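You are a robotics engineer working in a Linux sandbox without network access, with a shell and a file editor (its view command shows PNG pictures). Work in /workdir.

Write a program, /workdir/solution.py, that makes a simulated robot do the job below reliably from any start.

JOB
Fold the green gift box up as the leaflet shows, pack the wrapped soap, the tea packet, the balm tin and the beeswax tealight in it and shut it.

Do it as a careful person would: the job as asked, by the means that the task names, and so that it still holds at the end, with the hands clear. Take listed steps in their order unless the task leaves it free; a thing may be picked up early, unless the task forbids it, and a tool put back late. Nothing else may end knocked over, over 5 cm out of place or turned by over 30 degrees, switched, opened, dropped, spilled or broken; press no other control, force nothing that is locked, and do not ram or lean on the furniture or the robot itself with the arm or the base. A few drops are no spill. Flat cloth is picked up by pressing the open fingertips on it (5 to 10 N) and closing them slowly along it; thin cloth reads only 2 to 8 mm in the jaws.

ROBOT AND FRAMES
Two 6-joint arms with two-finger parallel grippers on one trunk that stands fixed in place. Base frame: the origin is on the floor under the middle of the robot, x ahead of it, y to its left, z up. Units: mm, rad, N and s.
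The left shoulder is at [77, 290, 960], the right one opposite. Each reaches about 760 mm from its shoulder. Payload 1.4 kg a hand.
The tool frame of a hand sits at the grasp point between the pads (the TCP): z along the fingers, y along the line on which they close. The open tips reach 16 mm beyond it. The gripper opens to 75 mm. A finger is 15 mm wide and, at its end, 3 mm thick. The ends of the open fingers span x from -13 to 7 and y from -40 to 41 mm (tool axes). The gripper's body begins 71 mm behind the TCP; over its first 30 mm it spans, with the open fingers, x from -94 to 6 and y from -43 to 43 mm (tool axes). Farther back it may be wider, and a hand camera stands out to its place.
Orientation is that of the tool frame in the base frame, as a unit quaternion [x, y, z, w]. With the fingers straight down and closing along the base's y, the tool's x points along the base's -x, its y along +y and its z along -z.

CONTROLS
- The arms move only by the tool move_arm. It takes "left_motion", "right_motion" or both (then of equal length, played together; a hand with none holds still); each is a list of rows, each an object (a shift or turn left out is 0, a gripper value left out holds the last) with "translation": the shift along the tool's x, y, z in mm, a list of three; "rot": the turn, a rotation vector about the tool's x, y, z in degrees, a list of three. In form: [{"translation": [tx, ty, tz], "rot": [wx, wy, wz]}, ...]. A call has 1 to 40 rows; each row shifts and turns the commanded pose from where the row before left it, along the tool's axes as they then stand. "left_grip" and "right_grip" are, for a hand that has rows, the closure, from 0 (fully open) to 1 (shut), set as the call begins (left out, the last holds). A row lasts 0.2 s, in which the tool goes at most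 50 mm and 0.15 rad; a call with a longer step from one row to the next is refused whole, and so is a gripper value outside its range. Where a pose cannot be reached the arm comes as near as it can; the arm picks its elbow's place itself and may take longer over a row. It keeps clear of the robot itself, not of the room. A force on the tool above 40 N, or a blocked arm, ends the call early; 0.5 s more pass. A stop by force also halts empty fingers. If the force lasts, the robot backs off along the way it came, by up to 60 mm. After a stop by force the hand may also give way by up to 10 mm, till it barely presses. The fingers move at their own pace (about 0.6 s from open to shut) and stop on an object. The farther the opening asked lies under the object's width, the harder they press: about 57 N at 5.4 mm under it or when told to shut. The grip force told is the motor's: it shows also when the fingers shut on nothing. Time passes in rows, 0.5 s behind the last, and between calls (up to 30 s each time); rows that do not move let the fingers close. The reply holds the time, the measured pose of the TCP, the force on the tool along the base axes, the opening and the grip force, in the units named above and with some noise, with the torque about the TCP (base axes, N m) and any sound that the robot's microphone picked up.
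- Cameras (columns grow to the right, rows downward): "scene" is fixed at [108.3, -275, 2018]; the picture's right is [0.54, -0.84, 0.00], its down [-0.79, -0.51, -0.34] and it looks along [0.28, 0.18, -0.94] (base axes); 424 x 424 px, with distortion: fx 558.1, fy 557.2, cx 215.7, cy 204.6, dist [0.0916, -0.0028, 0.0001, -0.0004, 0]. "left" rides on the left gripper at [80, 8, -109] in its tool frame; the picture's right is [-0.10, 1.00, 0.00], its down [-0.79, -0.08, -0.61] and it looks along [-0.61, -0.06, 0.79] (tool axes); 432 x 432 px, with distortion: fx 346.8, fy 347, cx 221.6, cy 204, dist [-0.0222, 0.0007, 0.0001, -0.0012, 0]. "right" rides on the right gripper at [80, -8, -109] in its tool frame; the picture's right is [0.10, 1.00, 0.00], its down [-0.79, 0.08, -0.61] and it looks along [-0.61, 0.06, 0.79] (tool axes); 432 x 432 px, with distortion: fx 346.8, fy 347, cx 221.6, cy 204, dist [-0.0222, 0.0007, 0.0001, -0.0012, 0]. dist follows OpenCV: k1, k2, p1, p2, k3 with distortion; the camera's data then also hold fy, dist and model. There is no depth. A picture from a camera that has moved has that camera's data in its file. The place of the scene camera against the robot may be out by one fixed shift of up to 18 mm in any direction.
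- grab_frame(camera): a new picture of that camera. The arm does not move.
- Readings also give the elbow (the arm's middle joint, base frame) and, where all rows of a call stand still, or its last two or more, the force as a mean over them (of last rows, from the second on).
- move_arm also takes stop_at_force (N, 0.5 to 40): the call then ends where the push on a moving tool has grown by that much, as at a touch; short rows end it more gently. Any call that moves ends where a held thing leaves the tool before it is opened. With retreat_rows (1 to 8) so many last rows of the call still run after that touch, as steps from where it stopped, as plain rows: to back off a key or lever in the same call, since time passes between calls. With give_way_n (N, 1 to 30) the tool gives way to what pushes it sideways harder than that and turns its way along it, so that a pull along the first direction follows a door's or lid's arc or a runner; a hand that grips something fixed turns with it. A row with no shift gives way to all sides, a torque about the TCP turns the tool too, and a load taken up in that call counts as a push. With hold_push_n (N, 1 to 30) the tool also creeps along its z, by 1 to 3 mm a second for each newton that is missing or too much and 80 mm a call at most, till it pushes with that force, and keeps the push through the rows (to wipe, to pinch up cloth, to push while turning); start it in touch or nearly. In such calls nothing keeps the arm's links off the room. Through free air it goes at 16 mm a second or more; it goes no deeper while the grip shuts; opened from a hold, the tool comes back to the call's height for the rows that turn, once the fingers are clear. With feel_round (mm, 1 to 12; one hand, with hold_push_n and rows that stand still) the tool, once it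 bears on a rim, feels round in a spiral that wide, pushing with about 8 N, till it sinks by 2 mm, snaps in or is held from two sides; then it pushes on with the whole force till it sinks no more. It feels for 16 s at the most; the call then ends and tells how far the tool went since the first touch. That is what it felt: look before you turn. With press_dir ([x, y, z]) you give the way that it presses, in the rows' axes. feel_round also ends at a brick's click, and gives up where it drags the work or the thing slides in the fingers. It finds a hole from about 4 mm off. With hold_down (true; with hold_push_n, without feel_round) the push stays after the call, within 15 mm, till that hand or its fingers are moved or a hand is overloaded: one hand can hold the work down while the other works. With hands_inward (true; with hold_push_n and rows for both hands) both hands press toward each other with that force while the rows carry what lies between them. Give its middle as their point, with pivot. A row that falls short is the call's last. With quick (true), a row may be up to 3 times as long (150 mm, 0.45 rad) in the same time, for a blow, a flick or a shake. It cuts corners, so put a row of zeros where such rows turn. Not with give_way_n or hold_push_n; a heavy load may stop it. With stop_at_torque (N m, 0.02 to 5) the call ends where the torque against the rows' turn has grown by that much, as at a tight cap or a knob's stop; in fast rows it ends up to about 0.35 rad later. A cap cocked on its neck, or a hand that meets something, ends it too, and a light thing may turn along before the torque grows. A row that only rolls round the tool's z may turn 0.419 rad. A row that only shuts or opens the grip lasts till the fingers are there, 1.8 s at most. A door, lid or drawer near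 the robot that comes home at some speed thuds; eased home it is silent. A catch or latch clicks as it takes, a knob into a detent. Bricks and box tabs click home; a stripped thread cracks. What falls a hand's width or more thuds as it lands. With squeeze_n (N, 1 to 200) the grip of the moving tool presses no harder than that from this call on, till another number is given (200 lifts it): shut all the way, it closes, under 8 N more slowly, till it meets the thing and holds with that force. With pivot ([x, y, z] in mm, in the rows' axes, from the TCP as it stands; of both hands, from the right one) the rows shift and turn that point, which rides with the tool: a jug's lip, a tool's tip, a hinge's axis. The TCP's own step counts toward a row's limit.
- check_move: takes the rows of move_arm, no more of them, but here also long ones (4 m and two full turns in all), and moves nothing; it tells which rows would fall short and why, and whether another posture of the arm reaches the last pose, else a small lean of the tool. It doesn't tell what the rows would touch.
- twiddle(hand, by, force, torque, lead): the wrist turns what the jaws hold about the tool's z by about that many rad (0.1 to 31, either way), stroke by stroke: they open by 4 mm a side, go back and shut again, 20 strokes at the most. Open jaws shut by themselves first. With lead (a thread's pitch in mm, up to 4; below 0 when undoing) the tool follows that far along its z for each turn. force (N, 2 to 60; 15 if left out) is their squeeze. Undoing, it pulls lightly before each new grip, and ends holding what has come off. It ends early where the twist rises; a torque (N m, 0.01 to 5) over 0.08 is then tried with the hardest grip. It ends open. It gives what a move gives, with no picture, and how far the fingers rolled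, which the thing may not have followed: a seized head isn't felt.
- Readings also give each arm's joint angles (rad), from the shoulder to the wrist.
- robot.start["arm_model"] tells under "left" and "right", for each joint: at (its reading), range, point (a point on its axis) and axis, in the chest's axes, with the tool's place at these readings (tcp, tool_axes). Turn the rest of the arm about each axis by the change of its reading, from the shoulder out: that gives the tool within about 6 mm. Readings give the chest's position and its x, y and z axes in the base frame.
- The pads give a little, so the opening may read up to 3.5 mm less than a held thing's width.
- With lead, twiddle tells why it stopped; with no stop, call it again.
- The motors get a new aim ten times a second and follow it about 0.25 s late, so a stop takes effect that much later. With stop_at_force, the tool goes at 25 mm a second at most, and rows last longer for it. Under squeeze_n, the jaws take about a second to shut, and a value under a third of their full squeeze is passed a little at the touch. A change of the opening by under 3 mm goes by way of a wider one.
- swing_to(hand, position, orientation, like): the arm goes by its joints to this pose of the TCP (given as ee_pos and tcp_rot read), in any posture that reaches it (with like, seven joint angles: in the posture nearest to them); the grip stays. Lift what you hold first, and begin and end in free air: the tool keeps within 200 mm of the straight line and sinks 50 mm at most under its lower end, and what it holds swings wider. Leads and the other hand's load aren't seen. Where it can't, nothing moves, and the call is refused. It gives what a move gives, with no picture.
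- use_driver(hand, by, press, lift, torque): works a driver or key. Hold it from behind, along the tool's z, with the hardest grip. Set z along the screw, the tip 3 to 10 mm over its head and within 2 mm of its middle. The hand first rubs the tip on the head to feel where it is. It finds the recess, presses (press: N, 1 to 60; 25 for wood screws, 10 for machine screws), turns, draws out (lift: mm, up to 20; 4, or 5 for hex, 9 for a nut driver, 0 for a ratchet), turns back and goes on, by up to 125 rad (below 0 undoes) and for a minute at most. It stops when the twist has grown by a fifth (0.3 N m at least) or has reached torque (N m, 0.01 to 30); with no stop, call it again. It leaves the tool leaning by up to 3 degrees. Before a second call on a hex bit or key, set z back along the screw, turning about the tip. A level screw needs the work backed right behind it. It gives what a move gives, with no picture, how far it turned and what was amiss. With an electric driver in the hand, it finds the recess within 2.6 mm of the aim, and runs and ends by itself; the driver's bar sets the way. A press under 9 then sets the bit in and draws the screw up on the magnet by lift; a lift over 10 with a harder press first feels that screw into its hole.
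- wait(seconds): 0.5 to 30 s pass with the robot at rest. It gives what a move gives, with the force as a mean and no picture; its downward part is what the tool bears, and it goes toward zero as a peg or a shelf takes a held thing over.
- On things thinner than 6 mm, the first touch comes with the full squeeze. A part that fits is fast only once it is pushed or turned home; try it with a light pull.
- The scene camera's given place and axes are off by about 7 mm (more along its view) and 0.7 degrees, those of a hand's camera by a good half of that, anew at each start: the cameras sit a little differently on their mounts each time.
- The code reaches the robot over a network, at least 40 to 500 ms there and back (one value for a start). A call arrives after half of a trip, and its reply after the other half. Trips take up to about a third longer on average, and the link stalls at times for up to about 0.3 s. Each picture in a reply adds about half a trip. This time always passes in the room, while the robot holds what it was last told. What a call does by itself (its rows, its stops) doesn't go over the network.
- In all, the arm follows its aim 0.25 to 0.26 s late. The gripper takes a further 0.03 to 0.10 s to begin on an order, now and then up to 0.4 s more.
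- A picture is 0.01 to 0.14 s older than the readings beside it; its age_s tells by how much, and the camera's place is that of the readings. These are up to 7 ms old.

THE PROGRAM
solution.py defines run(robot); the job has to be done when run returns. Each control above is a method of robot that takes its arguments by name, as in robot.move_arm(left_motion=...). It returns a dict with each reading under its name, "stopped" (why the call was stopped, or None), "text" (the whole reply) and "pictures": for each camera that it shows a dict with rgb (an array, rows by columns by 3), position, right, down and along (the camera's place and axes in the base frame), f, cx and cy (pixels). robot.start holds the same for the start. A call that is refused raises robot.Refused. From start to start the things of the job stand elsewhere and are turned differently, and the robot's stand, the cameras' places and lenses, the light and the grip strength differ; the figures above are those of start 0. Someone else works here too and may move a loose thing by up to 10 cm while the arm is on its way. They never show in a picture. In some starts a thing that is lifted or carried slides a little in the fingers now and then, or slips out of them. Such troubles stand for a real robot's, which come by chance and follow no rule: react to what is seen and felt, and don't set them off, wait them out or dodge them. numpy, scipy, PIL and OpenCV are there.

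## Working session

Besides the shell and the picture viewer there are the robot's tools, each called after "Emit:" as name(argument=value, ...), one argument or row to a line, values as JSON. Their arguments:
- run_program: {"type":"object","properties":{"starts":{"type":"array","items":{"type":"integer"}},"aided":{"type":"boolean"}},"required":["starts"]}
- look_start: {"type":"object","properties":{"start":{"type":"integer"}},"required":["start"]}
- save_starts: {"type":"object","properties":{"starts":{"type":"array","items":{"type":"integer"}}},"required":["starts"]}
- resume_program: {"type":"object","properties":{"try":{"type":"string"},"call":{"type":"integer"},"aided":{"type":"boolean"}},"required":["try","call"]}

Start 0 reads:
t: 0.0
left_ee_pos: [306.1, 138.5, 961.5]
left_tcp_rot: [0.004, 1.0, 0.002, 0.006]
left_force: [-0.4, -0.2, 0.4]
left_torque: [-0.02, 0.02, 0.0]
left_opening: 75.2
left_grip_force: 0.1
left_joint angles: [0.515, 0.223, 0.0, 1.648, 1.262, 1.581, 0.504]
left_elbow: [127.0, 261.7, 1217.5]
right_ee_pos: [294.1, -157.3, 1015.3]
right_tcp_rot: [-0.005, 1.0, 0.008, -0.001]
right_force: [0.3, -0.6, -0.9]
right_torque: [0.02, 0.01, 0.03]
right_opening: 75.4
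right_grip_force: 0.0
right_joint angles: [0.468, 0.157, 0.0, 1.515, 1.463, 1.555, 0.457]
right_elbow: [113.7, -269.3, 1222.8]
chest position: [-0.0, 0.0, 960.0]
chest axes: [[1.0, 0.0004, 0.0], [-0.0004, 1.0, 0.0], [0.0, 0.0, 1.0]]
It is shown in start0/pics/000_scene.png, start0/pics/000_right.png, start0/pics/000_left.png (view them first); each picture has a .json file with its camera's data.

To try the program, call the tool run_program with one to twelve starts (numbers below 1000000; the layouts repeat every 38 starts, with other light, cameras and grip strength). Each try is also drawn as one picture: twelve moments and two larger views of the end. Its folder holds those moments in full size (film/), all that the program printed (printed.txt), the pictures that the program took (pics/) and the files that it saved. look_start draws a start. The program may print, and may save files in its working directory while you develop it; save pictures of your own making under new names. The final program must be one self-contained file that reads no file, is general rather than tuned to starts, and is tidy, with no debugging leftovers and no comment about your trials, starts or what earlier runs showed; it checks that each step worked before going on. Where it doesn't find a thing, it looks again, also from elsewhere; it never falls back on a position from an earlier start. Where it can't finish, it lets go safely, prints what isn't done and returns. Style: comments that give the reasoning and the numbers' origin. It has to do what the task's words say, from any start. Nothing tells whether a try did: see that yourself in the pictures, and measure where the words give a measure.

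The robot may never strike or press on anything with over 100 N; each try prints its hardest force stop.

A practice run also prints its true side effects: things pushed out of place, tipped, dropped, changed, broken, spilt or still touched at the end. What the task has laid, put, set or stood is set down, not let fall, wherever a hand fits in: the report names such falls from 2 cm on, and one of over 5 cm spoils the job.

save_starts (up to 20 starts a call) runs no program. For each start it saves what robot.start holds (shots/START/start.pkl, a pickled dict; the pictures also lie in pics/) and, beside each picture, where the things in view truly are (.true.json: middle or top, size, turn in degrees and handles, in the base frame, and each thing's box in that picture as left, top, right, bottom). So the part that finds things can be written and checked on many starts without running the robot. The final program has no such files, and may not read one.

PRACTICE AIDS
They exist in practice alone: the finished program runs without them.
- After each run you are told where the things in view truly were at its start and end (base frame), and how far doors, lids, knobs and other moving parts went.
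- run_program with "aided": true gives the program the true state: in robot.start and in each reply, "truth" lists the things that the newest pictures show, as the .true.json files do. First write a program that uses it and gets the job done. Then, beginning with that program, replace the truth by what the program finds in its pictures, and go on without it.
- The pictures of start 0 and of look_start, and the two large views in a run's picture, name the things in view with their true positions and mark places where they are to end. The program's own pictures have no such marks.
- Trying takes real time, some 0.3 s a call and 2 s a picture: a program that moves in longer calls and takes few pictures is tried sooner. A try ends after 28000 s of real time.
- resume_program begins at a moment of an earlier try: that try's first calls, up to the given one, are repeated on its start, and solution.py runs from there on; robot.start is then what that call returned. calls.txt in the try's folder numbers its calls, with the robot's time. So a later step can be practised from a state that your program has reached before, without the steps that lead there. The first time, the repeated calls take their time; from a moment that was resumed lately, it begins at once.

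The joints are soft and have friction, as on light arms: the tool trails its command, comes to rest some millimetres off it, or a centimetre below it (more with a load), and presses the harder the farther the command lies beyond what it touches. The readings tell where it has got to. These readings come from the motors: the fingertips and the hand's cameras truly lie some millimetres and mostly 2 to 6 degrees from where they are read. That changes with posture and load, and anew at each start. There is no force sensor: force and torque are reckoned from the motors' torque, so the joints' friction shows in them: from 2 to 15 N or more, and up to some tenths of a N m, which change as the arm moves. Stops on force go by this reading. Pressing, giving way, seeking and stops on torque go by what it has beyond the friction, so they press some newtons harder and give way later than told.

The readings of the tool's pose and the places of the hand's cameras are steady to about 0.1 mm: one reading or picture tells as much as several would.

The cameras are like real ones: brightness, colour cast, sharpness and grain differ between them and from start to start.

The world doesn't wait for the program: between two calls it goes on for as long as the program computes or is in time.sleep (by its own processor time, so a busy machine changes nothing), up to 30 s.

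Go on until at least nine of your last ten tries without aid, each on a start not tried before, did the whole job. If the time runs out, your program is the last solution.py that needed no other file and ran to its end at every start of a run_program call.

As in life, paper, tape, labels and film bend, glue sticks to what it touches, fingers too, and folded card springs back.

```bash
cd /workdir; ls -laR . | head -60; for f in start0/pics/*.json; do echo $f; cat $f; echo; done; nproc; free -g; python3 -V; pip list 2>/dev/null
```

```text
.:
total 16
drwxr-xr-x  4 agent agent 4096 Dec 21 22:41 .
drwxr-xr-x 22 root  root  4096 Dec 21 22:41 ..
drwxr-xr-x  2 agent agent 4096 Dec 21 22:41 pics
drwxr-xr-x  3 agent agent 4096 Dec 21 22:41 start0

./pics:
total 8
drwxr-xr-x 2 agent agent 4096 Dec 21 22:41 .
drwxr-xr-x 4 agent agent 4096 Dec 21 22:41 ..

./start0:
total 12
drwxr-xr-x 3 agent agent 4096 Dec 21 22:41 .
drwxr-xr-x 4 agent agent 4096 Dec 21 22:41 ..
drwxr-xr-x 2 agent agent 4096 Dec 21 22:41 pics

./start0/pics:
total 780
drwxr-xr-x 2 agent agent   4096 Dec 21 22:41 .
drwxr-xr-x 3 agent agent   4096 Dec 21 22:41 ..
-rw-r--r-- 1 agent agent    275 Jan  1  1970 000_left.json
-rw-r--r-- 1 agent agent 241502 Jan  1  1970 000_left.png
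-rw-r--r-- 1 agent agent    276 Jan  1  1970 000_right.json
-rw-r--r-- 1 agent agent 232778 Jan  1  1970 000_right.png
-rw-r--r-- 1 agent agent    275 Jan  1  1970 000_scene.json
-rw-r--r-- 1 agent agent 302238 Jan  1  1970 000_scene.png
start0/pics/000_left.json
{"position": [223.5, 146.4, 1068.3], "right": [0.1078, 0.9942, 0.0073], "down": [0.7783, -0.089, 0.6216], "along": [0.6186, -0.0613, -0.7833], "f": 346.8, "cx": 221.6, "cy": 204.0, "fy": 347.0, "dist": [-0.0222, 0.0007, 0.0001, -0.0012, 0], "model": "radial", "age_s": 0.025}
start0/pics/000_right.json
{"position": [213.6, -167.4, 1124.6], "right": [-0.1057, 0.9942, 0.0179], "down": [0.7872, 0.0726, 0.6124], "along": [0.6075, 0.0789, -0.7904], "f": 346.8, "cx": 221.6, "cy": 204.0, "fy": 347.0, "dist": [-0.0222, 0.0007, 0.0001, -0.0012, 0], "model": "radial", "age_s": 0.031}
start0/pics/000_scene.json
{"position": [108.3, -275.0, 2018.0], "right": [0.5371, -0.8435, 0.0], "down": [-0.794, -0.5055, -0.3378], "along": [0.2849, 0.1814, -0.9412], "f": 558.1, "cx": 215.7, "cy": 204.6, "fy": 557.2, "dist": [0.0916, -0.0028, 0.0001, -0.0004, 0], "model": "radial", "age_s": 0.066}
2
               total        used        free      shared  buff/cache   available
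Mem:               3           0           3           0           0           3
Swap:              0           0           0
Python 3.13.15
```

View /workdir/start0/pics/000_scene.png

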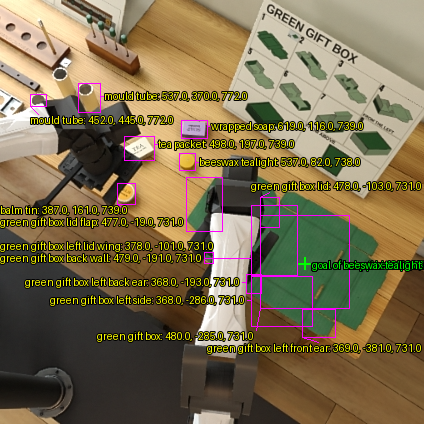

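View /workdir/start0/pics/000_right.png

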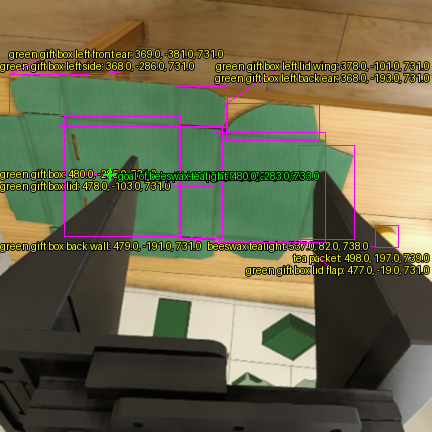

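View /workdir/start0/pics/000_left.png

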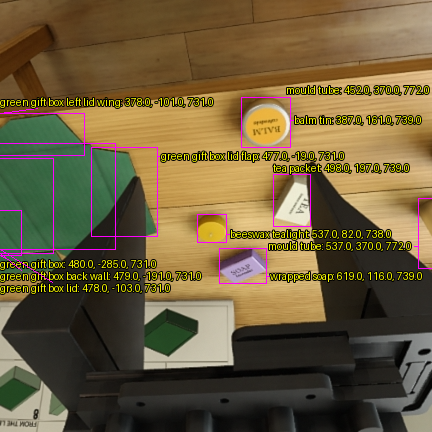

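Emit:
save_starts(
  starts=[0,1,2,3,4,5,6,7,8,9,10,11,12,13,14,15,16,17,18,19],
)

```text
shots/0: start.pkl, pics/000_scene.true.json, pics/000_right.true.json, pics/000_left.true.json
shots/1: start.pkl, pics/000_scene.true.json, pics/000_right.true.json, pics/000_left.true.json
shots/2: start.pkl, pics/000_scene.true.json, pics/000_right.true.json, pics/000_left.true.json
shots/3: start.pkl, pics/000_scene.true.json, pics/000_right.true.json, pics/000_left.true.json
shots/4: start.pkl, pics/000_scene.true.json, pics/000_right.true.json, pics/000_left.true.json
shots/5: start.pkl, pics/000_scene.true.json, pics/000_right.true.json, pics/000_left.true.json
shots/6: start.pkl, pics/000_scene.true.json, pics/000_right.true.json, pics/000_left.true.json
shots/7: start.pkl, pics/000_scene.true.json, pics/000_right.true.json, pics/000_left.true.json
shots/8: start.pkl, pics/000_scene.true.json, pics/000_right.true.json, pics/000_left.true.json
shots/9: start.pkl, pics/000_scene.true.json, pics/000_right.true.json, pics/000_left.true.json
shots/10: start.pkl, pics/000_scene.true.json, pics/000_right.true.json, pics/000_left.true.json
shots/11: start.pkl, pics/000_scene.true.json, pics/000_right.true.json, pics/000_left.true.json
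shots/12: start.pkl, pics/000_scene.true.json, pics/000_right.true.json, pics/000_left.true.json
shots/13: start.pkl, pics/000_scene.true.json, pics/000_right.true.json, pics/000_left.true.json
shots/14: start.pkl, pics/000_scene.true.json, pics/000_right.true.json, pics/000_left.true.json
shots/15: start.pkl, pics/000_scene.true.json, pics/000_right.true.json, pics/000_left.true.json
shots/16: start.pkl, pics/000_scene.true.json, pics/000_right.true.json, pics/000_left.true.json
shots/17: start.pkl, pics/000_scene.true.json, pics/000_right.true.json, pics/000_left.true.json
shots/18: start.pkl, pics/000_scene.true.json, pics/000_right.true.json, pics/000_left.true.json
shots/19: start.pkl, pics/000_scene.true.json, pics/000_right.true.json, pics/000_left.true.json
```

```bash
cd /workdir; ls -R shots | head -40; ls pics | head; python3 -c "
import pickle
d=pickle.load(open('shots/0/start.pkl','rb'))
for k,v in d.items():
    if k!='pictures': print(k,':',v)
for k,v in d['pictures'].items():
    print(k,{a:(b if a!='rgb' else b.shape) for a,b in v.items()})
"; python3 -c "import cv2,scipy,numpy,PIL;print(cv2.__version__,scipy.__version__,numpy.__version__,PIL.__version__)"; python3 -c "import matplotlib"; python3 -c "import mujoco"
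```

```text
shots:
0
1
10
11
12
13
14
15
16
17
18
19
2
3
4
5
6
7
8
9

shots/0:
pics
start.pkl

shots/0/pics:
000_left.json
000_left.png
000_left.true.json
000_right.json
000_right.png
000_right.true.json
000_scene.json
000_scene.png
000_scene.true.json

shots/1:
pics
start.pkl
stopped : None
text : t: 0.0
left_ee_pos: [306.1, 138.5, 961.5]
left_tcp_rot: [0.004, 1.0, 0.002, 0.006]
left_force: [-0.4, -0.2, 0.4]
left_torque: [-0.02, 0.02, 0.0]
left_opening: 75.2
left_grip_force: 0.1
left_joint angles: [0.515, 0.223, 0.0, 1.648, 1.262, 1.581, 0.504]
left_elbow: [127.0, 261.7, 1217.5]
right_ee_pos: [294.1, -157.3, 1015.3]
right_tcp_rot: [-0.005, 1.0, 0.008, -0.001]
right_force: [0.3, -0.6, -0.9]
right_torque: [0.02, 0.01, 0.03]
right_opening: 75.4
right_grip_force: 0.0
right_joint angles: [0.468, 0.157, 0.0, 1.515, 1.463, 1.555, 0.457]
right_elbow: [113.7, -269.3, 1222.8]
chest position: [-0.0, 0.0, 960.0]
chest axes: [[1.0, 0.0004, 0.0], [-0.0004, 1.0, 0.0], [0.0, 0.0, 1.0]]
t : 0.0
left_ee_pos : [306.1, 138.5, 961.5]
left_tcp_rot : [0.004, 1.0, 0.002, 0.006]
left_force : [-0.4, -0.2, 0.4]
left_torque : [-0.02, 0.02, 0.0]
left_opening : 75.2
left_grip_force : 0.1
left_joint angles : [0.515, 0.223, 0.0, 1.648, 1.262, 1.581, 0.504]
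left_elbow : [127.0, 261.7, 1217.5]
right_ee_pos : [294.1, -157.3, 1015.3]
right_tcp_rot : [-0.005, 1.0, 0.008, -0.001]
right_force : [0.3, -0.6, -0.9]
right_torque : [0.02, 0.01, 0.03]
right_opening : 75.4
right_grip_force : 0.0
right_joint angles : [0.468, 0.157, 0.0, 1.515, 1.463, 1.555, 0.457]
right_elbow : [113.7, -269.3, 1222.8]
chest position : [-0.0, 0.0, 960.0]
chest axes : [[1.0, 0.0004, 0.0], [-0.0004, 1.0, 0.0], [0.0, 0.0, 1.0]]
arm_model : {'left': {'at': [0.51417, 0.22393, 0.0, 1.64777, 1.26117, 1.58109, 0.50457], 'range': [[-2.58309, 3.01942], [-1.53589, 2.05949], [0.0, 0.0], [0.03491, 3.05433], [-1.53589, 1.53589], [0.03491, 3.10669], [-2.05949, 2.05949]], 'point': [[60.0, 300.0, -40.9], [77.4, 290.1, 0.0], [77.4, 290.1, 0.0], [128.4, 261.3, 257.4], [347.6, 137.5, 242.1], [382.6, 117.7, 168.5], [348.7, 137.3, 132.8]], 'axis': [[0.0, 0.0, -1.0], [0.4919, 0.8707, 0.0], [0.0, 0.0, 0.0], [0.4919, 0.8707, 0.0], [0.4919, 0.8707, 0.0], [0.8706, -0.4919, 0.0088], [-0.0127, -0.0047, 0.9999]], 'slides': [False, False, False, False, False, False, False], 'tcp': [306.3, 138.4, 1.3], 'tool_axes': [[-0.9999, 0.0097, -0.0127], [0.0096, 0.9999, 0.0048], [0.0127, 0.0047, -0.9999]]}, 'right': {'at': [0.46688, 0.15725, 0.0, 1.51547, 1.46259, 1.55544, 0.4578], 'range': [[-2.58309, 3.01942], [-1.53589, 2.05949], [0.0, 0.0], [0.03491, 3.05433], [-1.53589, 1.53589], [0.03491, 3.10669], [-2.05949, 2.05949]], 'point': [[60.0, -300.0, -40.9], [77.8, -291.0, 0.0], [77.8, -291.0, 0.0], [114.8, -272.4, 260.7], [337.9, -159.9, 295.5], [373.5, -141.9, 221.7], [338.2, -159.1, 186.2]], 'axis': [[0.0, 0.0, 1.0], [-0.4502, 0.8929, 0.0], [0.0, 0.0, 0.0], [-0.4502, 0.8929, 0.0], [-0.4502, 0.8929, 0.0], [-0.8929, -0.4502, -0.0062], [-0.0013, 0.0165, -0.9999]], 'slides': [False, False, False,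 False, False, False, False], 'tcp': [294.1, -157.4, 55.3], 'tool_axes': [[-1.0, -0.0092, 0.0012], [-0.0092, 0.9998, 0.0165], [-0.0013, 0.0165, -0.9999]]}}
scene {'position': array([ 108.3, -275. , 2018. ]), 'right': array([ 0.5371, -0.8435,  0.    ]), 'down': array([-0.794 , -0.5055, -0.3378]), 'along': array([ 0.2849,  0.1814, -0.9412]), 'f': 558.1, 'cx': 215.7, 'cy': 204.6, 'fy': 557.2, 'dist': array([ 0.0916, -0.0028,  0.0001, -0.0004,  0.    ]), 'model': 'radial', 'age_s': 0.066, 'rgb': (424, 424, 3)}
right {'position': array([ 213.6, -167.4, 1124.6]), 'right': array([-0.1057,  0.9942,  0.0179]), 'down': array([0.7872, 0.0726, 0.6124]), 'along': array([ 0.6075,  0.0789, -0.7904]), 'f': 346.8, 'cx': 221.6, 'cy': 204.0, 'fy': 347.0, 'dist': array([-0.0222,  0.0007,  0.0001, -0.0012,  0.    ]), 'model': 'radial', 'age_s': 0.031, 'rgb': (432, 432, 3)}
left {'position': array([ 223.5,  146.4, 1068.3]), 'right': array([0.1078, 0.9942, 0.0073]), 'down': array([ 0.7783, -0.089 ,  0.6216]), 'along': array([ 0.6186, -0.0613, -0.7833]), 'f': 346.8, 'cx': 221.6, 'cy': 204.0, 'fy': 347.0, 'dist': array([-0.0222,  0.0007,  0.0001, -0.0012,  0.    ]), 'model': 'radial', 'age_s': 0.025, 'rgb': (432, 432, 3)}
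4.12.0 1.16.1 2.3.5 12.3.0Traceback (most recent call last):
  File "<string>", line 1, in <module>
    import matplotlib
ModuleNotFoundError: No module named 'matplotlib'
```

```bash
cd /workdir; python3 -c "import mujoco; print(mujoco.__version__)"; python3 -c "
import pkgutil
print(sorted(m.name for m in pkgutil.iter_modules() if not m.name.startswith('_') and 'site-packages' in str(m.module_finder)))"; cat shots/0/pics/000_scene.true.json; echo; python3 -c "
from PIL import Image
W=Image.new('RGB',(424*4,424*3))
for i in range(12):
    W.paste(Image.open(f'shots/{i}/pics/000_scene.png'),((i%4)*424,(i//4)*424))
W.save('/tmp/a.png')
Image.open('shots/0/pics/000_scene.png').resize((1272,1272),Image.LANCZOS).save('/tmp/b.png')
"
```

```text
3.10.0
['OpenGL', 'PIL', 'absl', 'etils', 'fsspec', 'glfw', 'importlib_resources', 'mujoco', 'numpy', 'scipy', 'typing_extensions', 'zipp']
{"time_s": 0.0, "things": [{"name": "green gift box", "centre": [480.0, -285.0, 731.0], "size": [173.0, 138.0, 3.0], "yaw": 0.0, "tilt": 0, "foot_top_z": [730.0, 733.0], "box": [260, 215, 349, 308]}, {"name": "wrapped soap", "centre": [619.0, 116.0, 739.0], "size": [60.0, 40.0, 18.0], "yaw": 119.0, "tilt": 0, "foot_top_z": [730.0, 748.0], "box": [181, 120, 207, 138]}, {"name": "green gift box inside", "top": [480.0, -283.0, 733.0], "size": [146.0, 101.0], "yaw": 0.0}, {"name": "tea packet", "centre": [498.0, 197.0, 739.0], "size": [60.0, 44.0, 18.0], "yaw": -25.0, "tilt": 0, "foot_top_z": [730.0, 748.0], "box": [124, 136, 154, 160]}, {"name": "balm tin", "centre": [387.0, 161.0, 739.0], "size": [50.0, 50.0, 18.0], "yaw": -88.0, "tilt": 0, "foot_top_z": [730.0, 748.0], "box": [117, 183, 135, 204]}, {"name": "beeswax tealight", "centre": [537.0, 82.0, 738.0], "size": [39.0, 39.0, 16.0], "yaw": -22.0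, "tilt": 0, "foot_top_z": [730.0, 746.0], "box": [179, 153, 195, 170]}, {"name": "green gift box left back ear", "centre": [368.0, -193.0, 731.0], "handles": [[378.0, -172.0, 731.0]], "moves": "turns", "axis": [1.0, 0.01, 0.0], "pivot": [367.0, -220.0, 731.0], "now": 0.0, "shut_open": [90.0, 0.0], "box": [246, 274, 261, 293]}, {"name": "green gift box left lid wing", "centre": [378.0, -101.0, 731.0], "handles": [[363.0, -89.0, 731.0]], "moves": "turns", "axis": [-0.01, 1.0, 0.0], "pivot": [396.0, -103.0, 731.0], "now": 0.0, "shut_open": [90.0, 0.0], "box": [204, 252, 213, 263]}, {"name": "green gift box left side", "centre": [368.0, -286.0, 731.0], "moves": "turns", "axis": [-0.01, 1.0, 0.0], "pivot": [393.0, -286.0, 731.0], "now": -0.0, "shut_open": [90.0, 0.0], "box": [251, 276, 312, 326]}, {"name": "green gift box lid flap", "centre": [477.0, -19.0, 731.0], "handles": [[477.0, -6.0, 731.0]], "moves": "turns", "axis": [1.0, 0.01, 0.0], "pivot": [478.0, -39.0, 731.0], "now": 0.0, "shut_open": [90.0, 0.0], "box": [186, 177, 222, 231]}, {"name": "mould tube", "centre": [452.0, 370.0, 772.0], "size": [35.0, 35.0, 85.0], "yaw": -90.0, "tilt": 0, "foot_top_z": [730.0, 815.0]}, {"name": "green gift box back wall", "centre": [479.0, -191.0, 731.0], "moves": "turns", "axis": [1.0, 0.01, 0.0], "pivot": [479.0, -216.0, 731.0], "now": -0.0, "shut_open": [90.0, 0.0], "box": [251, 205, 297, 275]}, {"name": "green gift box lid", "centre": [478.0, -103.0, 731.0], "moves": "turns", "axis": [1.0, 0.01, 0.0], "pivot": [479.0, -167.0, 731.0], "now": -0.0, "shut_open": [90.0, 0.0], "box": [260, 197, 279, 227]}, {"name": "green gift box left front ear", "centre": [369.0, -381.0, 731.0], "handles": [[379.0, -404.0, 731.0]], "moves": "turns", "axis": [-1.0, -0.01, 0.0], "pivot": [368.0, -352.0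, 731.0], "now": -0.0, "shut_open": [90.0, 0.0], "box": [302, 309, 335, 337]}, {"name": "mould tube", "centre": [537.0, 370.0, 772.0], "size": [35.0, 35.0, 85.0], "yaw": -90.0, "tilt": 0, "foot_top_z": [730.0, 815.0], "box": [78, 83, 100, 112]}, {"name": "mould tube", "centre": [452.0, 445.0, 772.0], "size": [35.0, 35.0, 85.0], "yaw": -90.0, "tilt": 0, "foot_top_z": [730.0, 815.0], "box": [30, 94, 46, 106]}]}
```

View /tmp/a.png

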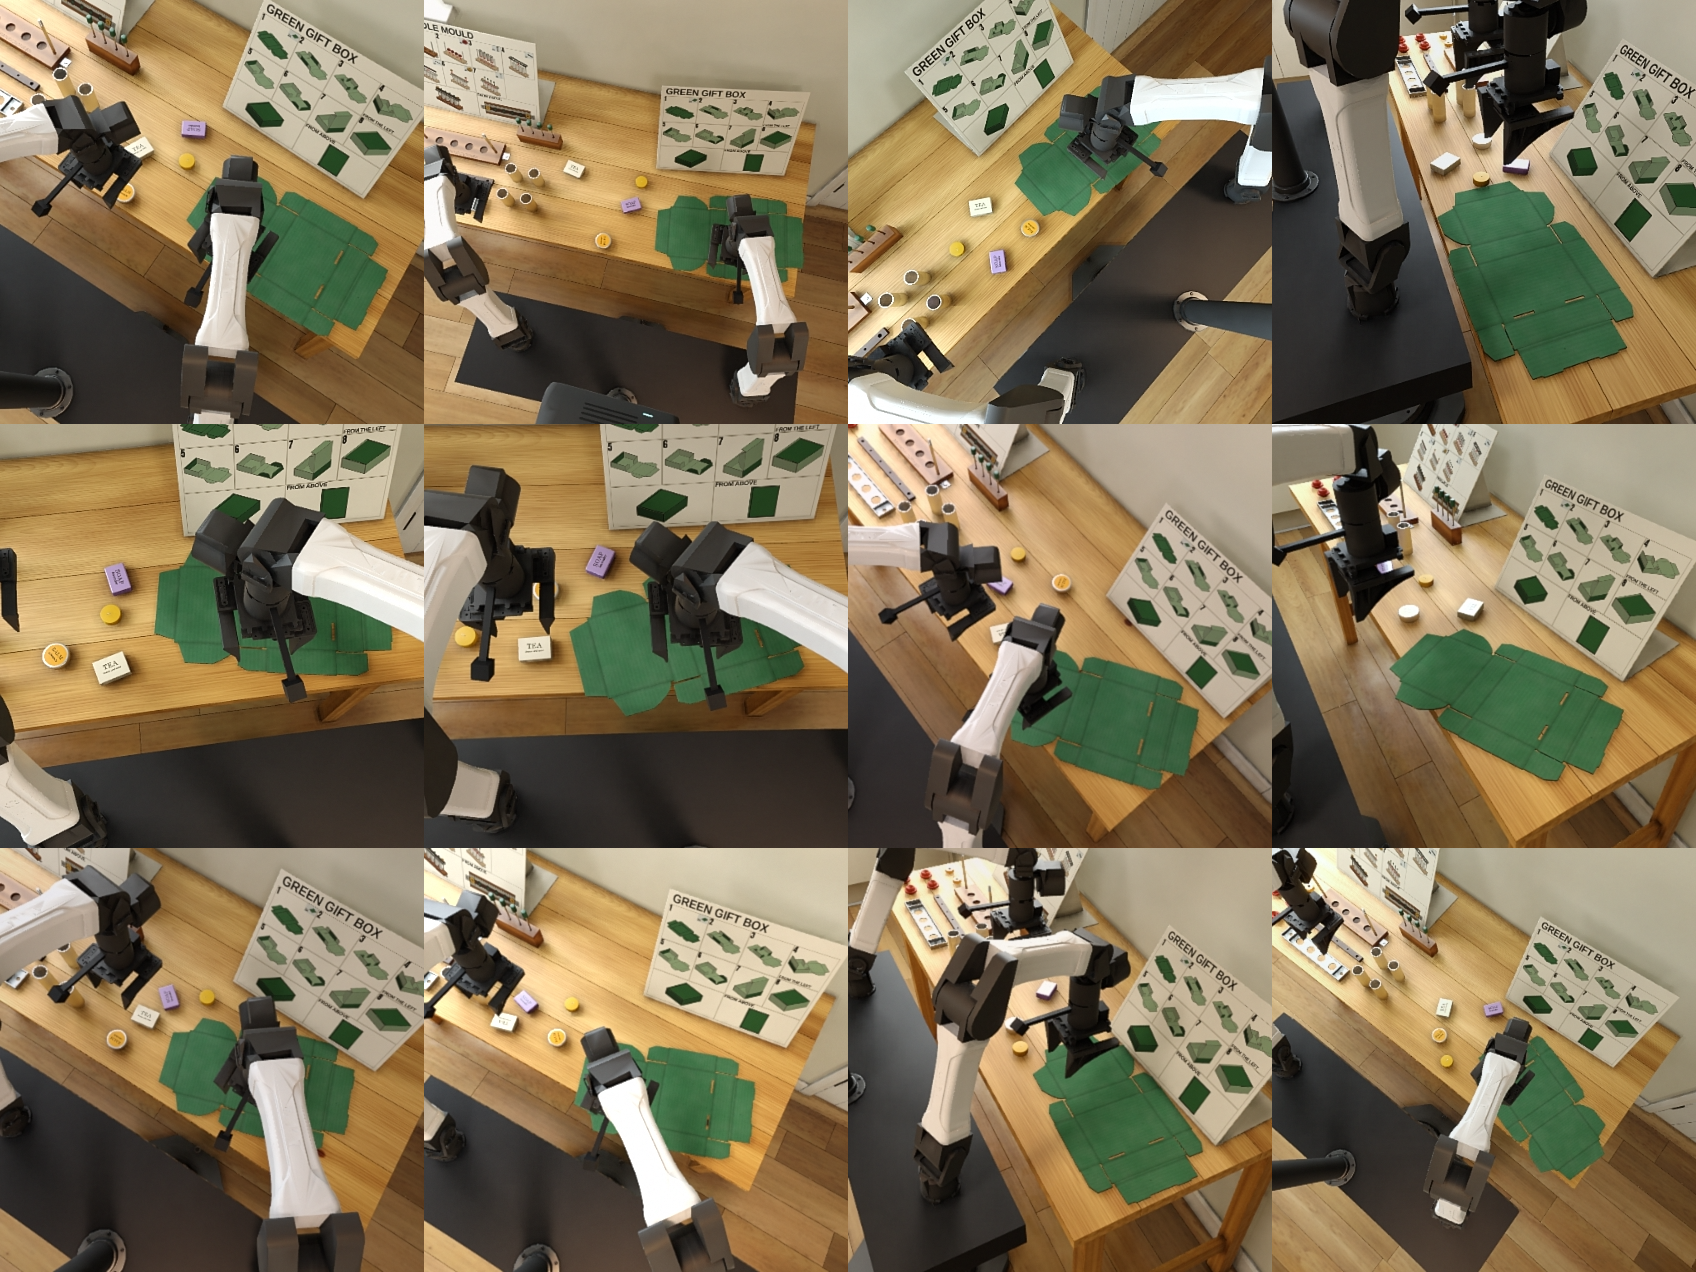

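View /tmp/b.png

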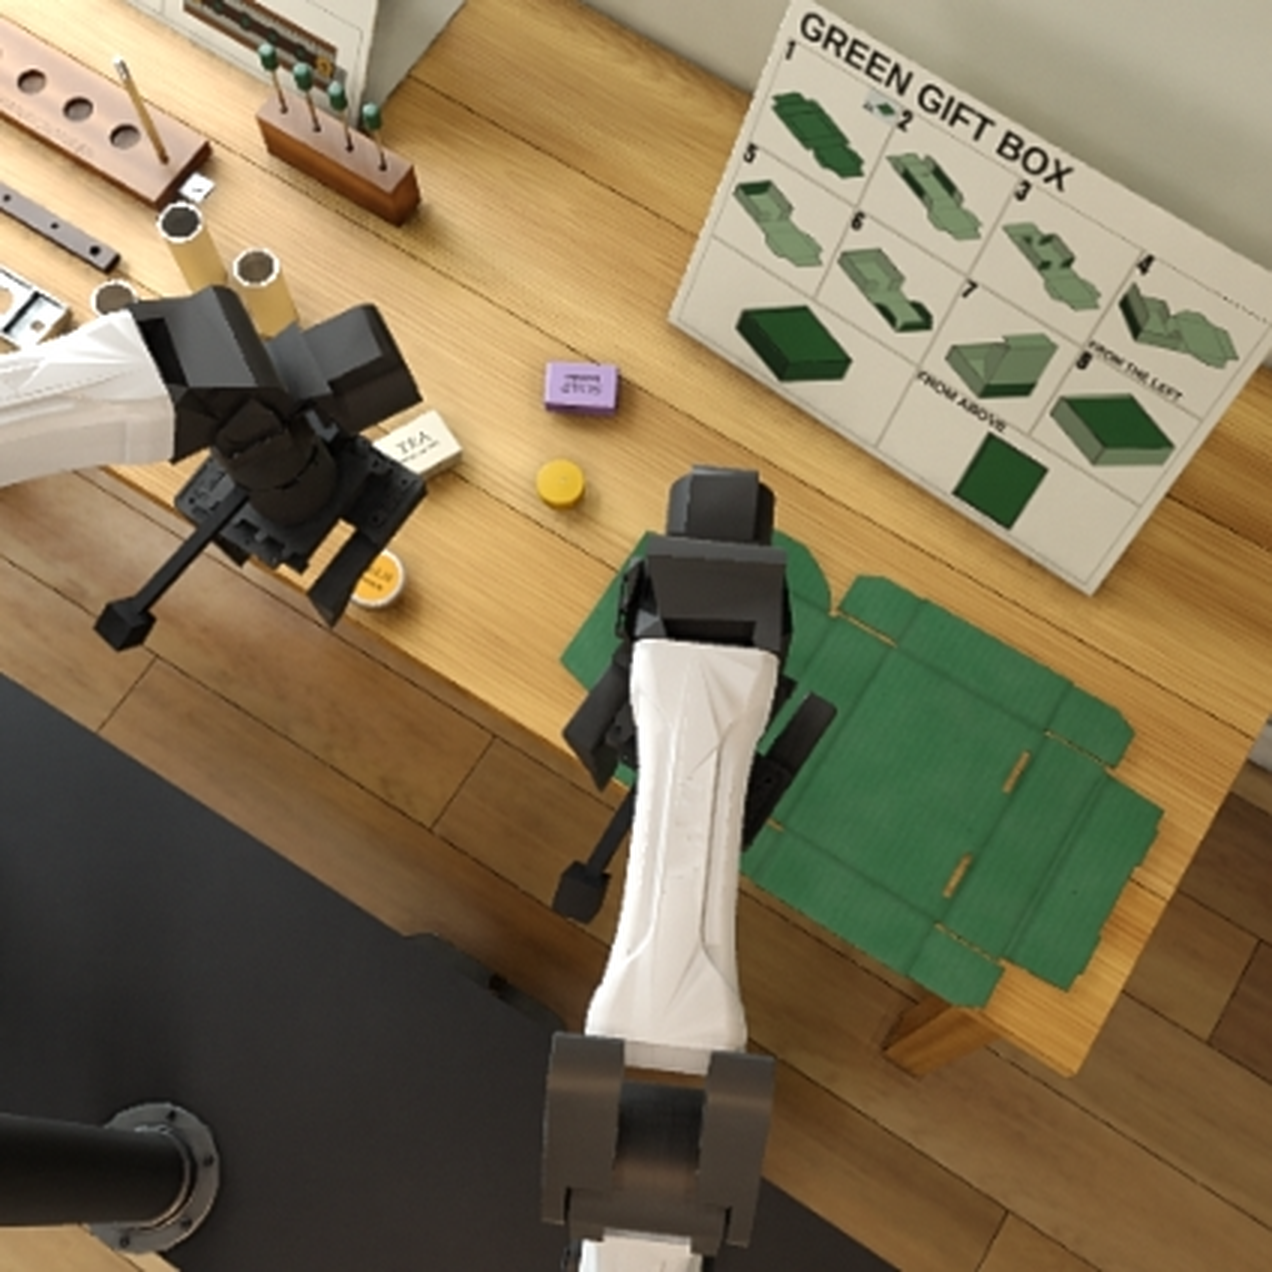

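Emit:
save_starts(
  starts=[20,21,22,23,24,25,26,27,28,29,30,31,32,33,34,35,36,37],
)

```text
shots/20: start.pkl, pics/000_scene.true.json, pics/000_right.true.json, pics/000_left.true.json
shots/21: start.pkl, pics/000_scene.true.json, pics/000_right.true.json, pics/000_left.true.json
shots/22: start.pkl, pics/000_scene.true.json, pics/000_right.true.json, pics/000_left.true.json
shots/23: start.pkl, pics/000_scene.true.json, pics/000_right.true.json, pics/000_left.true.json
shots/24: start.pkl, pics/000_scene.true.json, pics/000_right.true.json, pics/000_left.true.json
shots/25: start.pkl, pics/000_scene.true.json, pics/000_right.true.json, pics/000_left.true.json
shots/26: start.pkl, pics/000_scene.true.json, pics/000_right.true.json, pics/000_left.true.json
shots/27: start.pkl, pics/000_scene.true.json, pics/000_right.true.json, pics/000_left.true.json
shots/28: start.pkl, pics/000_scene.true.json, pics/000_right.true.json, pics/000_left.true.json
shots/29: start.pkl, pics/000_scene.true.json, pics/000_right.true.json, pics/000_left.true.json
shots/30: start.pkl, pics/000_scene.true.json, pics/000_right.true.json, pics/000_left.true.json
shots/31: start.pkl, pics/000_scene.true.json, pics/000_right.true.json, pics/000_left.true.json
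shots/32: start.pkl, pics/000_scene.true.json, pics/000_right.true.json, pics/000_left.true.json
shots/33: start.pkl, pics/000_scene.true.json, pics/000_right.true.json, pics/000_left.true.json
shots/34: start.pkl, pics/000_scene.true.json, pics/000_right.true.json, pics/000_left.true.json
shots/35: start.pkl, pics/000_scene.true.json, pics/000_right.true.json, pics/000_left.true.json
shots/36: start.pkl, pics/000_scene.true.json, pics/000_right.true.json, pics/000_left.true.json
shots/37: start.pkl, pics/000_scene.true.json, pics/000_right.true.json, pics/000_left.true.json
```

```bash
cd /workdir; cat > /tmp/s.py <<'E'
import json,glob,pickle,numpy as np
allnames={}
for i in range(38):
    T={}
    for f in glob.glob(f'shots/{i}/pics/*.true.json'):
        for t in json.load(open(f))['things']:
            T[t['name']]=t
            allnames.setdefault(t['name'],(i,t))
    d=pickle.load(open(f'shots/{i}/start.pkl','rb'))
    b=T.get('green gift box')
    s=f"{i:2d} box {b['centre']} {b['size']} {b['yaw']} " if b else f"{i} nobox "
    for n in ['wrapped soap','tea packet','balm tin','beeswax tealight']:
        if n in T: s+=f" {n.split()[-1][:4]} {[int(x) for x in T[n]['centre'][:2]]},{int(T[n]['yaw'])}"
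    print(s, 'sh',d['arm_model']['left']['point'][0],d['chest position'],'cam',d['pictures']['scene']['position'].round().tolist(),d['pictures']['scene']['f'])
for n,(i,t) in allnames.items():
    t=dict(t);t.pop('box',None)
    print(i,t)
E
python3 /tmp/s.py
```

```text
 0 box [480.0, -285.0, 731.0] [173.0, 138.0, 3.0] 0.0  soap [619, 116],119 pack [498, 197],-25 tin [387, 161],-88 teal [537, 82],-22 sh [60.0, 300.0, -40.9] [-0.0, 0.0, 960.0] cam [108.0, -275.0, 2018.0] 558.1
 1 box [502.0, -274.0, 731.0] [173.0, 138.0, 3.0] 8.0  soap [524, 108],-61 pack [604, 319],-101 tin [389, 166],-170 teal [610, 92],-51 sh [60.0, 300.0, -40.9] [-0.1, 0.1, 960.0] cam [94.0, -17.0, 2151.0] 457.2
 2 box [429.0, -217.0, 731.0] [173.0, 138.0, 3.0] -3.0  soap [378, 251],-36 pack [524, 181],-124 tin [382, 125],4 teal [482, 306],180 sh [60.0, 300.0, -40.9] [0.1, -0.1, 960.1] cam [192.0, 187.0, 1763.0] 362.9
 3 box [334.0, -242.0, 731.0] [173.0, 138.0, 3.0] 2.0  soap [422, 89],151 pack [264, 150],35 tin [375, 215],-152 teal [328, 67],-16 sh [60.0, 300.0, -40.9] [0.1, 0.0, 960.0] cam [86.0, -730.0, 1395.0] 457.9
 4 box [420.0, -109.0, 731.0] [173.0, 138.0, 3.0] -10.0  soap [526, 245],-168 pack [341, 269],-74 tin [379, 371],-146 teal [451, 264],98 sh [60.0, 300.0, -40.9] [0.0, -0.0, 960.1] cam [56.0, 108.0, 1697.0] 510.4
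 5 box [380.0, -82.0, 731.0] [173.0, 138.0, 3.0] 14.0  soap [516, 149],-24 pack [337, 274],-87 tin [456, 257],-137 teal [366, 406],63 sh [60.0, 300.0, -40.9] [-0.2, 0.0, 960.1] cam [77.0, 79.0, 1714.0] 518.1
 6 box [529.0, -220.0, 731.0] [173.0, 138.0, 3.0] 33.0  soap [527, 246],-72 pack [450, 125],156 tin [652, 145],-149 teal [619, 287],-73 sh [60.0, 300.0, -40.9] [-0.1, -0.1, 960.2] cam [163.0, -440.0, 2046.0] 577.9
 7 box [515.0, -223.0, 731.0] [173.0, 138.0, 3.0] 29.0  soap [446, 348],72 pack [561, 81],-144 tin [425, 141],-47 teal [519, 248],114 sh [60.0, 300.0, -40.9] [-0.0, -0.0, 960.0] cam [151.0, -701.0, 1438.0] 462.1
 8 box [442.0, -123.0, 731.0] [173.0, 138.0, 3.0] 18.0  soap [485, 229],50 pack [409, 248],-82 tin [322, 273],90 teal [539, 147],138 sh [60.0, 300.0, -40.9] [0.2, -0.1, 960.0] cam [195.0, -88.0, 1706.0] 395.4
 9 box [427.0, -107.0, 731.0] [173.0, 138.0, 3.0] 19.0  soap [451, 413],-106 pack [372, 429],104 tin [403, 279],47 teal [508, 299],-27 sh [60.0, 300.0, -40.9] [0.1, 0.0, 960.0] cam [193.0, -81.0, 1739.0] 380.1
10 box [470.0, -253.0, 731.0] [173.0, 138.0, 3.0] -3.0  soap [519, 236],41 pack [334, 299],100 tin [383, 144],150 teal [364, 62],-12 sh [60.0, 300.0, -40.9] [-0.0, -0.1, 960.1] cam [3.0, -879.0, 1759.0] 577.9
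11 box [459.0, -260.0, 731.0] [173.0, 138.0, 3.0] 163.0  soap [594, -7],-37 pack [495, 124],27 tin [410, 72],-4 teal [359, -2],4 sh [60.0, 300.0, -40.9] [0.0, 0.3, 960.1] cam [230.0, -282.0, 1833.0] 348.3
12 box [425.0, -170.0, 731.0] [173.0, 138.0, 3.0] 1.0  soap [308, 174],-108 pack [390, 345],-138 tin [602, 174],54 teal [405, 193],47 sh [60.0, 300.0, -40.9] [0.0, 0.2, 960.1] cam [112.0, -656.0, 1355.0] 520.1
13 box [372.0, -176.0, 731.0] [173.0, 138.0, 3.0] 9.0  soap [520, 62],-35 pack [337, 174],0 tin [350, 286],-37 teal [544, 157],-145 sh [60.0, 300.0, -40.9] [-0.0, -0.3, 960.1] cam [-18.0, 119.0, 2023.0] 577.9
14 box [412.0, -141.0, 731.0] [173.0, 138.0, 3.0] -2.0  soap [252, 290],83 pack [275, 384],22 tin [401, 272],18 teal [267, 197],31 sh [60.0, 300.0, -40.9] [-0.2, -0.0, 960.0] cam [-186.0, -794.0, 1674.0] 577.9
15 box [413.0, -266.0, 731.0] [173.0, 138.0, 3.0] -6.0  soap [564, 200],-159 pack [467, 210],-41 tin [425, 87],109 teal [360, 185],95 sh [60.0, 300.0, -40.9] [0.0, 0.0, 959.9] cam [288.0, -187.0, 1732.0] 355.5
16 box [467.0, -330.0, 731.0] [173.0, 138.0, 3.0] -4.0  soap [488, 204],128 pack [392, 214],-22 tin [546, 13],-135 teal [354, 0],-128 sh [60.0, 300.0, -40.9] [-0.1, -0.0, 960.1] cam [40.0, -401.0, 2049.0] 529.6
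17 box [438.0, -136.0, 731.0] [173.0, 138.0, 3.0] 10.0  soap [459, 225],127 pack [575, 287],163 tin [363, 276],-120 teal [458, 306],-120 sh [60.0, 300.0, -40.9] [0.0, 0.0, 960.0] cam [203.0, -659.0, 1337.0] 466.2
18 box [398.0, -283.0, 731.0] [173.0, 138.0, 3.0] -7.0  soap [296, 25],77 pack [395, 101],116 tin [393, 307],120 teal [514, 33],-87 sh [60.0, 300.0, -40.9] [-0.1, 0.1, 960.0] cam [236.0, -740.0, 1465.0] 425.2
19 box [396.0, -121.0, 731.0] [173.0, 138.0, 3.0] 9.0  soap [287, 224],-91 pack [340, 333],-2 tin [415, 407],-110 teal [462, 180],-125 sh [60.0, 300.0, -40.9] [0.2, 0.2, 960.0] cam [132.0, -680.0, 1330.0] 540.1
20 box [472.0, -227.0, 731.0] [173.0, 138.0, 3.0] -11.0  soap [449, 254],115 pack [447, 146],-2 tin [403, 63],4 teal [584, 149],-172 sh [60.0, 300.0, -40.9] [-0.1, -0.2, 959.9] cam [-82.0, -1068.0, 1999.0] 577.9
21 box [413.0, -226.0, 731.0] [173.0, 138.0, 3.0] 1.0  soap [337, 206],113 pack [416, 133],174 tin [355, 332],-72 teal [313, 120],90 sh [60.0, 300.0, -40.9] [0.1, -0.1, 960.0] cam [62.0, 131.0, 1730.0] 452.7
22 box [457.0, -177.0, 731.0] [173.0, 138.0, 3.0] 179.0  soap [564, 52],122 pack [625, 171],108 tin [424, 64],-155 teal [515, 132],-33 sh [60.0, 300.0, -40.9] [0.0, 0.1, 960.0] cam [198.0, -991.0, 1684.0] 577.9
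23 box [416.0, -222.0, 731.0] [173.0, 138.0, 3.0] -6.0  soap [549, 120],131 pack [535, 231],143 tin [449, 179],107 teal [371, 233],21 sh [60.0, 300.0, -40.9] [0.4, -0.2, 959.9] cam [108.0, 21.0, 1672.0] 454.5
24 box [518.0, -349.0, 731.0] [173.0, 138.0, 3.0] 21.0  soap [505, 42],160 pack [566, 241],78 tin [651, 104],-23 teal [360, -8],-40 sh [60.0, 300.0, -40.9] [0.0, -0.1, 960.0] cam [249.0, -268.0, 1879.0] 348.5
25 box [547.0, -211.0, 731.0] [173.0, 138.0, 3.0] 28.0  soap [462, 228],-86 pack [555, 109],-144 tin [575, 200],27 teal [667, -5],-14 sh [60.0, 300.0, -40.9] [0.1, 0.0, 960.0] cam [347.0, -665.0, 1506.0] 500.3
26 box [350.0, -197.0, 731.0] [173.0, 138.0, 3.0] -18.0  soap [488, 132],119 pack [355, 195],-85 tin [256, 101],-75 teal [274, 218],10 sh [60.0, 300.0, -40.9] [0.2, 0.0, 959.9] cam [64.0, 71.0, 1697.0] 397.0
27 box [407.0, -114.0, 731.0] [173.0, 138.0, 3.0] 18.0  soap [583, 252],31 pack [311, 367],-136 tin [399, 304],21 teal [449, 428],62 sh [60.0, 300.0, -40.9] [0.1, -0.1, 960.1] cam [52.0, -754.0, 1031.0] 519.3
28 box [436.0, -265.0, 731.0] [173.0, 138.0, 3.0] -25.0  soap [641, 63],-109 pack [418, 166],101 tin [405, 45],82 teal [570, 166],62 sh [60.0, 300.0, -40.9] [0.1, 0.0, 960.1] cam [150.0, -392.0, 2018.0] 504.9
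29 box [335.0, -174.0, 731.0] [173.0, 138.0, 3.0] 36.0  soap [346, 189],-42 pack [444, 120],-20 tin [292, 284],-97 teal [461, 259],55 sh [60.0, 300.0, -40.9] [0.1, 0.1, 960.0] cam [143.0, -740.0, 1320.0] 485.8
30 box [461.0, -73.0, 731.0] [173.0, 138.0, 3.0] -14.0  soap [544, 277],-166 pack [379, 274],-30 tin [352, 152],116 teal [454, 390],155 sh [60.0, 300.0, -40.9] [-0.0, -0.0, 960.0] cam [177.0, 1019.0, 1583.0] 577.9
31 box [440.0, -364.0, 731.0] [173.0, 138.0, 3.0] 19.0  soap [555, 49],-163 pack [457, 99],8 tin [350, 33],-52 teal [497, 192],-12 sh [60.0, 300.0, -40.9] [-0.1, 0.1, 960.0] cam [-15.0, -766.0, 1451.0] 552.9
32 box [514.0, -241.0, 731.0] [173.0, 138.0, 3.0] 31.0  soap [436, 190],-19 pack [690, 183],-72 tin [530, 82],-21 teal [427, 96],127 sh [60.0, 300.0, -40.9] [0.2, -0.1, 960.2] cam [282.0, -818.0, 1359.0] 458.8
33 box [468.0, -283.0, 731.0] [173.0, 138.0, 3.0] -151.0  soap [476, -61],160 pack [589, 112],-72 tin [460, 47],-2 teal [346, -89],11 sh [60.0, 300.0, -40.9] [-0.1, 0.1, 960.0] cam [-2.0, -75.0, 2213.0] 483.9
34 box [499.0, -176.0, 731.0] [173.0, 138.0, 3.0] -11.0  soap [517, 362],-121 pack [440, 282],174 tin [603, 174],-140 teal [531, 262],51 sh [60.0, 300.0, -40.9] [-0.1, -0.2, 960.1] cam [245.0, -244.0, 1748.0] 416.1
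35 box [448.0, -353.0, 731.0] [173.0, 138.0, 3.0] 21.0  soap [304, 218],88 pack [470, 5],-153 tin [342, 88],-127 teal [326, 0],67 sh [60.0, 300.0, -40.9] [-0.0, 0.1, 959.9] cam [-570.0, 1433.0, 2072.0] 577.9
36 box [490.0, -208.0, 731.0] [173.0, 138.0, 3.0] -4.0  soap [406, 339],63 pack [632, 292],85 tin [420, 238],180 teal [501, 196],-148 sh [60.0, 300.0, -40.9] [-0.0, -0.1, 960.0] cam [267.0, -267.0, 1757.0] 427.6
37 box [472.0, -288.0, 731.0] [173.0, 138.0, 3.0] -8.0  soap [488, 106],-7 pack [580, 118],171 tin [370, 56],-151 teal [444, 190],-47 sh [60.0, 300.0, -40.9] [0.1, -0.2, 960.0] cam [57.0, -1048.0, 1544.0] 577.9
0 {'name': 'green gift box', 'centre': [480.0, -285.0, 731.0], 'size': [173.0, 138.0, 3.0], 'yaw': 0.0, 'tilt': 0, 'foot_top_z': [730.0, 733.0]}
0 {'name': 'wrapped soap', 'centre': [619.0, 116.0, 739.0], 'size': [60.0, 40.0, 18.0], 'yaw': 119.0, 'tilt': 0, 'foot_top_z': [730.0, 748.0]}
0 {'name': 'green gift box inside', 'top': [480.0, -283.0, 733.0], 'size': [146.0, 101.0], 'yaw': 0.0}
0 {'name': 'tea packet', 'centre': [498.0, 197.0, 739.0], 'size': [60.0, 44.0, 18.0], 'yaw': -25.0, 'tilt': 0, 'foot_top_z': [730.0, 748.0]}
0 {'name': 'balm tin', 'centre': [387.0, 161.0, 739.0], 'size': [50.0, 50.0, 18.0], 'yaw': -88.0, 'tilt': 0, 'foot_top_z': [730.0, 748.0]}
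0 {'name': 'beeswax tealight', 'centre': [537.0, 82.0, 738.0], 'size': [39.0, 39.0, 16.0], 'yaw': -22.0, 'tilt': 0, 'foot_top_z': [730.0, 746.0]}
0 {'name': 'green gift box left back ear', 'centre': [368.0, -193.0, 731.0], 'handles': [[378.0, -172.0, 731.0]], 'moves': 'turns', 'axis': [1.0, 0.01, 0.0], 'pivot': [367.0, -220.0, 731.0], 'now': 0.0, 'shut_open': [90.0, 0.0]}
0 {'name': 'green gift box left lid wing', 'centre': [378.0, -101.0, 731.0], 'handles': [[363.0, -89.0, 731.0]], 'moves': 'turns', 'axis': [-0.01, 1.0, 0.0], 'pivot': [396.0, -103.0, 731.0], 'now': 0.0, 'shut_open': [90.0, 0.0]}
0 {'name': 'green gift box left side', 'centre': [368.0, -286.0, 731.0], 'moves': 'turns', 'axis': [-0.01, 1.0, 0.0], 'pivot': [393.0, -286.0, 731.0], 'now': -0.0, 'shut_open': [90.0, 0.0]}
0 {'name': 'green gift box lid flap', 'centre': [477.0, -19.0, 731.0], 'handles': [[477.0, -6.0, 731.0]], 'moves': 'turns', 'axis': [1.0, 0.01, 0.0], 'pivot': [478.0, -39.0, 731.0], 'now': 0.0, 'shut_open': [90.0, 0.0]}
0 {'name': 'mould tube', 'centre': [452.0, 370.0, 772.0], 'size': [35.0, 35.0, 85.0], 'yaw': -90.0, 'tilt': 0, 'foot_top_z': [730.0, 815.0]}
0 {'name': 'green gift box back wall', 'centre': [479.0, -191.0, 731.0], 'moves': 'turns', 'axis': [1.0, 0.01, 0.0], 'pivot': [479.0, -216.0, 731.0], 'now': -0.0, 'shut_open': [90.0, 0.0]}
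0 {'name': 'green gift box lid', 'centre': [478.0, -103.0, 731.0], 'moves': 'turns', 'axis': [1.0, 0.01, 0.0], 'pivot': [479.0, -167.0, 731.0], 'now': -0.0, 'shut_open': [90.0, 0.0]}
0 {'name': 'green gift box left front ear', 'centre': [369.0, -381.0, 731.0], 'handles': [[379.0, -404.0, 731.0]], 'moves': 'turns', 'axis': [-1.0, -0.01, 0.0], 'pivot': [368.0, -352.0, 731.0], 'now': -0.0, 'shut_open': [90.0, 0.0]}
1 {'name': 'pouring pan', 'centre': [422.0, 700.0, 737.0], 'size': [270.0, 52.0, 14.0], 'yaw': -90.0, 'tilt': 0, 'foot_top_z': [730.0, 744.0]}
2 {'name': 'green gift box right back ear', 'centre': [546.0, -131.0, 731.0], 'handles': [[543.0, -109.0, 731.0]], 'moves': 'turns', 'axis': [1.0, -0.06, 0.0], 'pivot': [545.0, -158.0, 731.0], 'now': 0.0, 'shut_open': [90.0, 0.0]}
3 {'name': 'green gift box front wall', 'centre': [338.0, -335.0, 731.0], 'moves': 'turns', 'axis': [-1.0, -0.04, 0.0], 'pivot': [337.0, -311.0, 731.0], 'now': -0.0, 'shut_open': [90.0, 0.0]}
3 {'name': 'green gift box right side', 'centre': [446.0, -238.0, 731.0], 'moves': 'turns', 'axis': [0.04, -1.0, 0.0], 'pivot': [421.0, -239.0, 731.0], 'now': 0.0, 'shut_open': [90.0, 0.0]}
4 {'name': 'wick pin', 'centre': [582.0, 605.0, 800.0], 'size': [14.0, 14.0, 130.0], 'yaw': -90.0, 'tilt': 1, 'foot_top_z': [735.0, 865.0]}
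5 {'name': 'green gift box right lid wing', 'centre': [431.0, 122.0, 731.0], 'handles': [[443.0, 137.0, 731.0]], 'moves': 'turns', 'axis': [0.25, -0.97, 0.0], 'pivot': [414.0, 114.0, 731.0], 'now': 0.0, 'shut_open': [90.0, 0.0]}
10 {'name': 'green gift box wall top', 'centre': [465.0, -375.0, 731.0], 'moves': 'turns', 'axis': [-1.0, 0.04, 0.0], 'pivot': [465.0, -371.0, 731.0], 'now': -0.0, 'shut_open': [90.0, 0.0]}
11 {'name': 'green gift box right front ear', 'centre': [381.0, -137.0, 731.0], 'handles': [[392.0, -117.0, 731.0]], 'moves': 'turns', 'axis': [0.96, -0.29, 0.0], 'pivot': [372.0, -165.0, 731.0], 'now': -0.0, 'shut_open': [90.0, 0.0]}
11 {'name': 'wick bar', 'centre': [452.0, 600.0, 736.0], 'size': [270.0, 20.0, 12.0], 'yaw': -90.0, 'tilt': 0, 'foot_top_z': [730.0, 742.0]}
16 {'name': 'green gift box inner wall', 'centre': [458.0, -479.0, 731.0], 'handles': [[457.0, -495.0, 731.0]], 'moves': 'turns', 'axis': [-1.0, 0.06, 0.0], 'pivot': [459.0, -455.0, 731.0], 'now': -0.0, 'shut_open': [90.0, 0.0]}
```

```bash
cd /workdir; cat > solution.py <<'E'
import numpy as np, pickle
from scipy.spatial.transform import Rotation as Rot
def pose(r,h): return np.array(r[h+'_ee_pos']), Rot.from_quat(r[h+'_tcp_rot']).as_matrix()
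def look_R(along, right):
    # tool rotation so that the camera looks along 'along' with picture right 'right'
    z=np.array(along,float); z/=np.linalg.norm(z)
    x=np.array(right,float); x-=z*(x@z); x/=np.linalg.norm(x)
    W=np.column_stack([x,np.cross(z,x),z])
    C=np.column_stack([[0.10,1,0],[-0.79,0.08,-0.61],[-0.61,0.06,0.79]])
    u,_,v=np.linalg.svd(C); C=u@v
    return W@C.T
def run(robot):
    cam=np.array([80,-8,-109.])
    def go(p,along,right):
        R=look_R(along,right)
        t=np.array(p)-R@cam
        try:
            r=robot.swing_to(hand='right',position=t.tolist(),orientation=Rot.from_matrix(R).as_quat().tolist())
            print(t, r['text'])
            robot.grab_frame(camera='right')
        except robot.Refused as e: print('refused',p,e)
    go([440,-200,1150],[0.1,0,-1],[0,1,0])
    robot.grab_frame(camera='scene')
    go([440,-330,1050],[0.1,0,-1],[0,1,0])
    go([440,-130,1050],[0.1,0,-1],[0,1,0])
    go([400,-200,1060],[1,0,-0.55],[0,1,0])
    go([480,-100,1030],[1,0,-0.5],[0,1,0])
    go([480,-200,1030],[1,0,-0.5],[0,1,0])
    go([480,-300,1030],[1,0,-0.5],[0,1,0])
    print(robot.move_arm(right_motion=[{'translation':[0,0,-10]}])['text'])
E
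```

```text
(no output)
```

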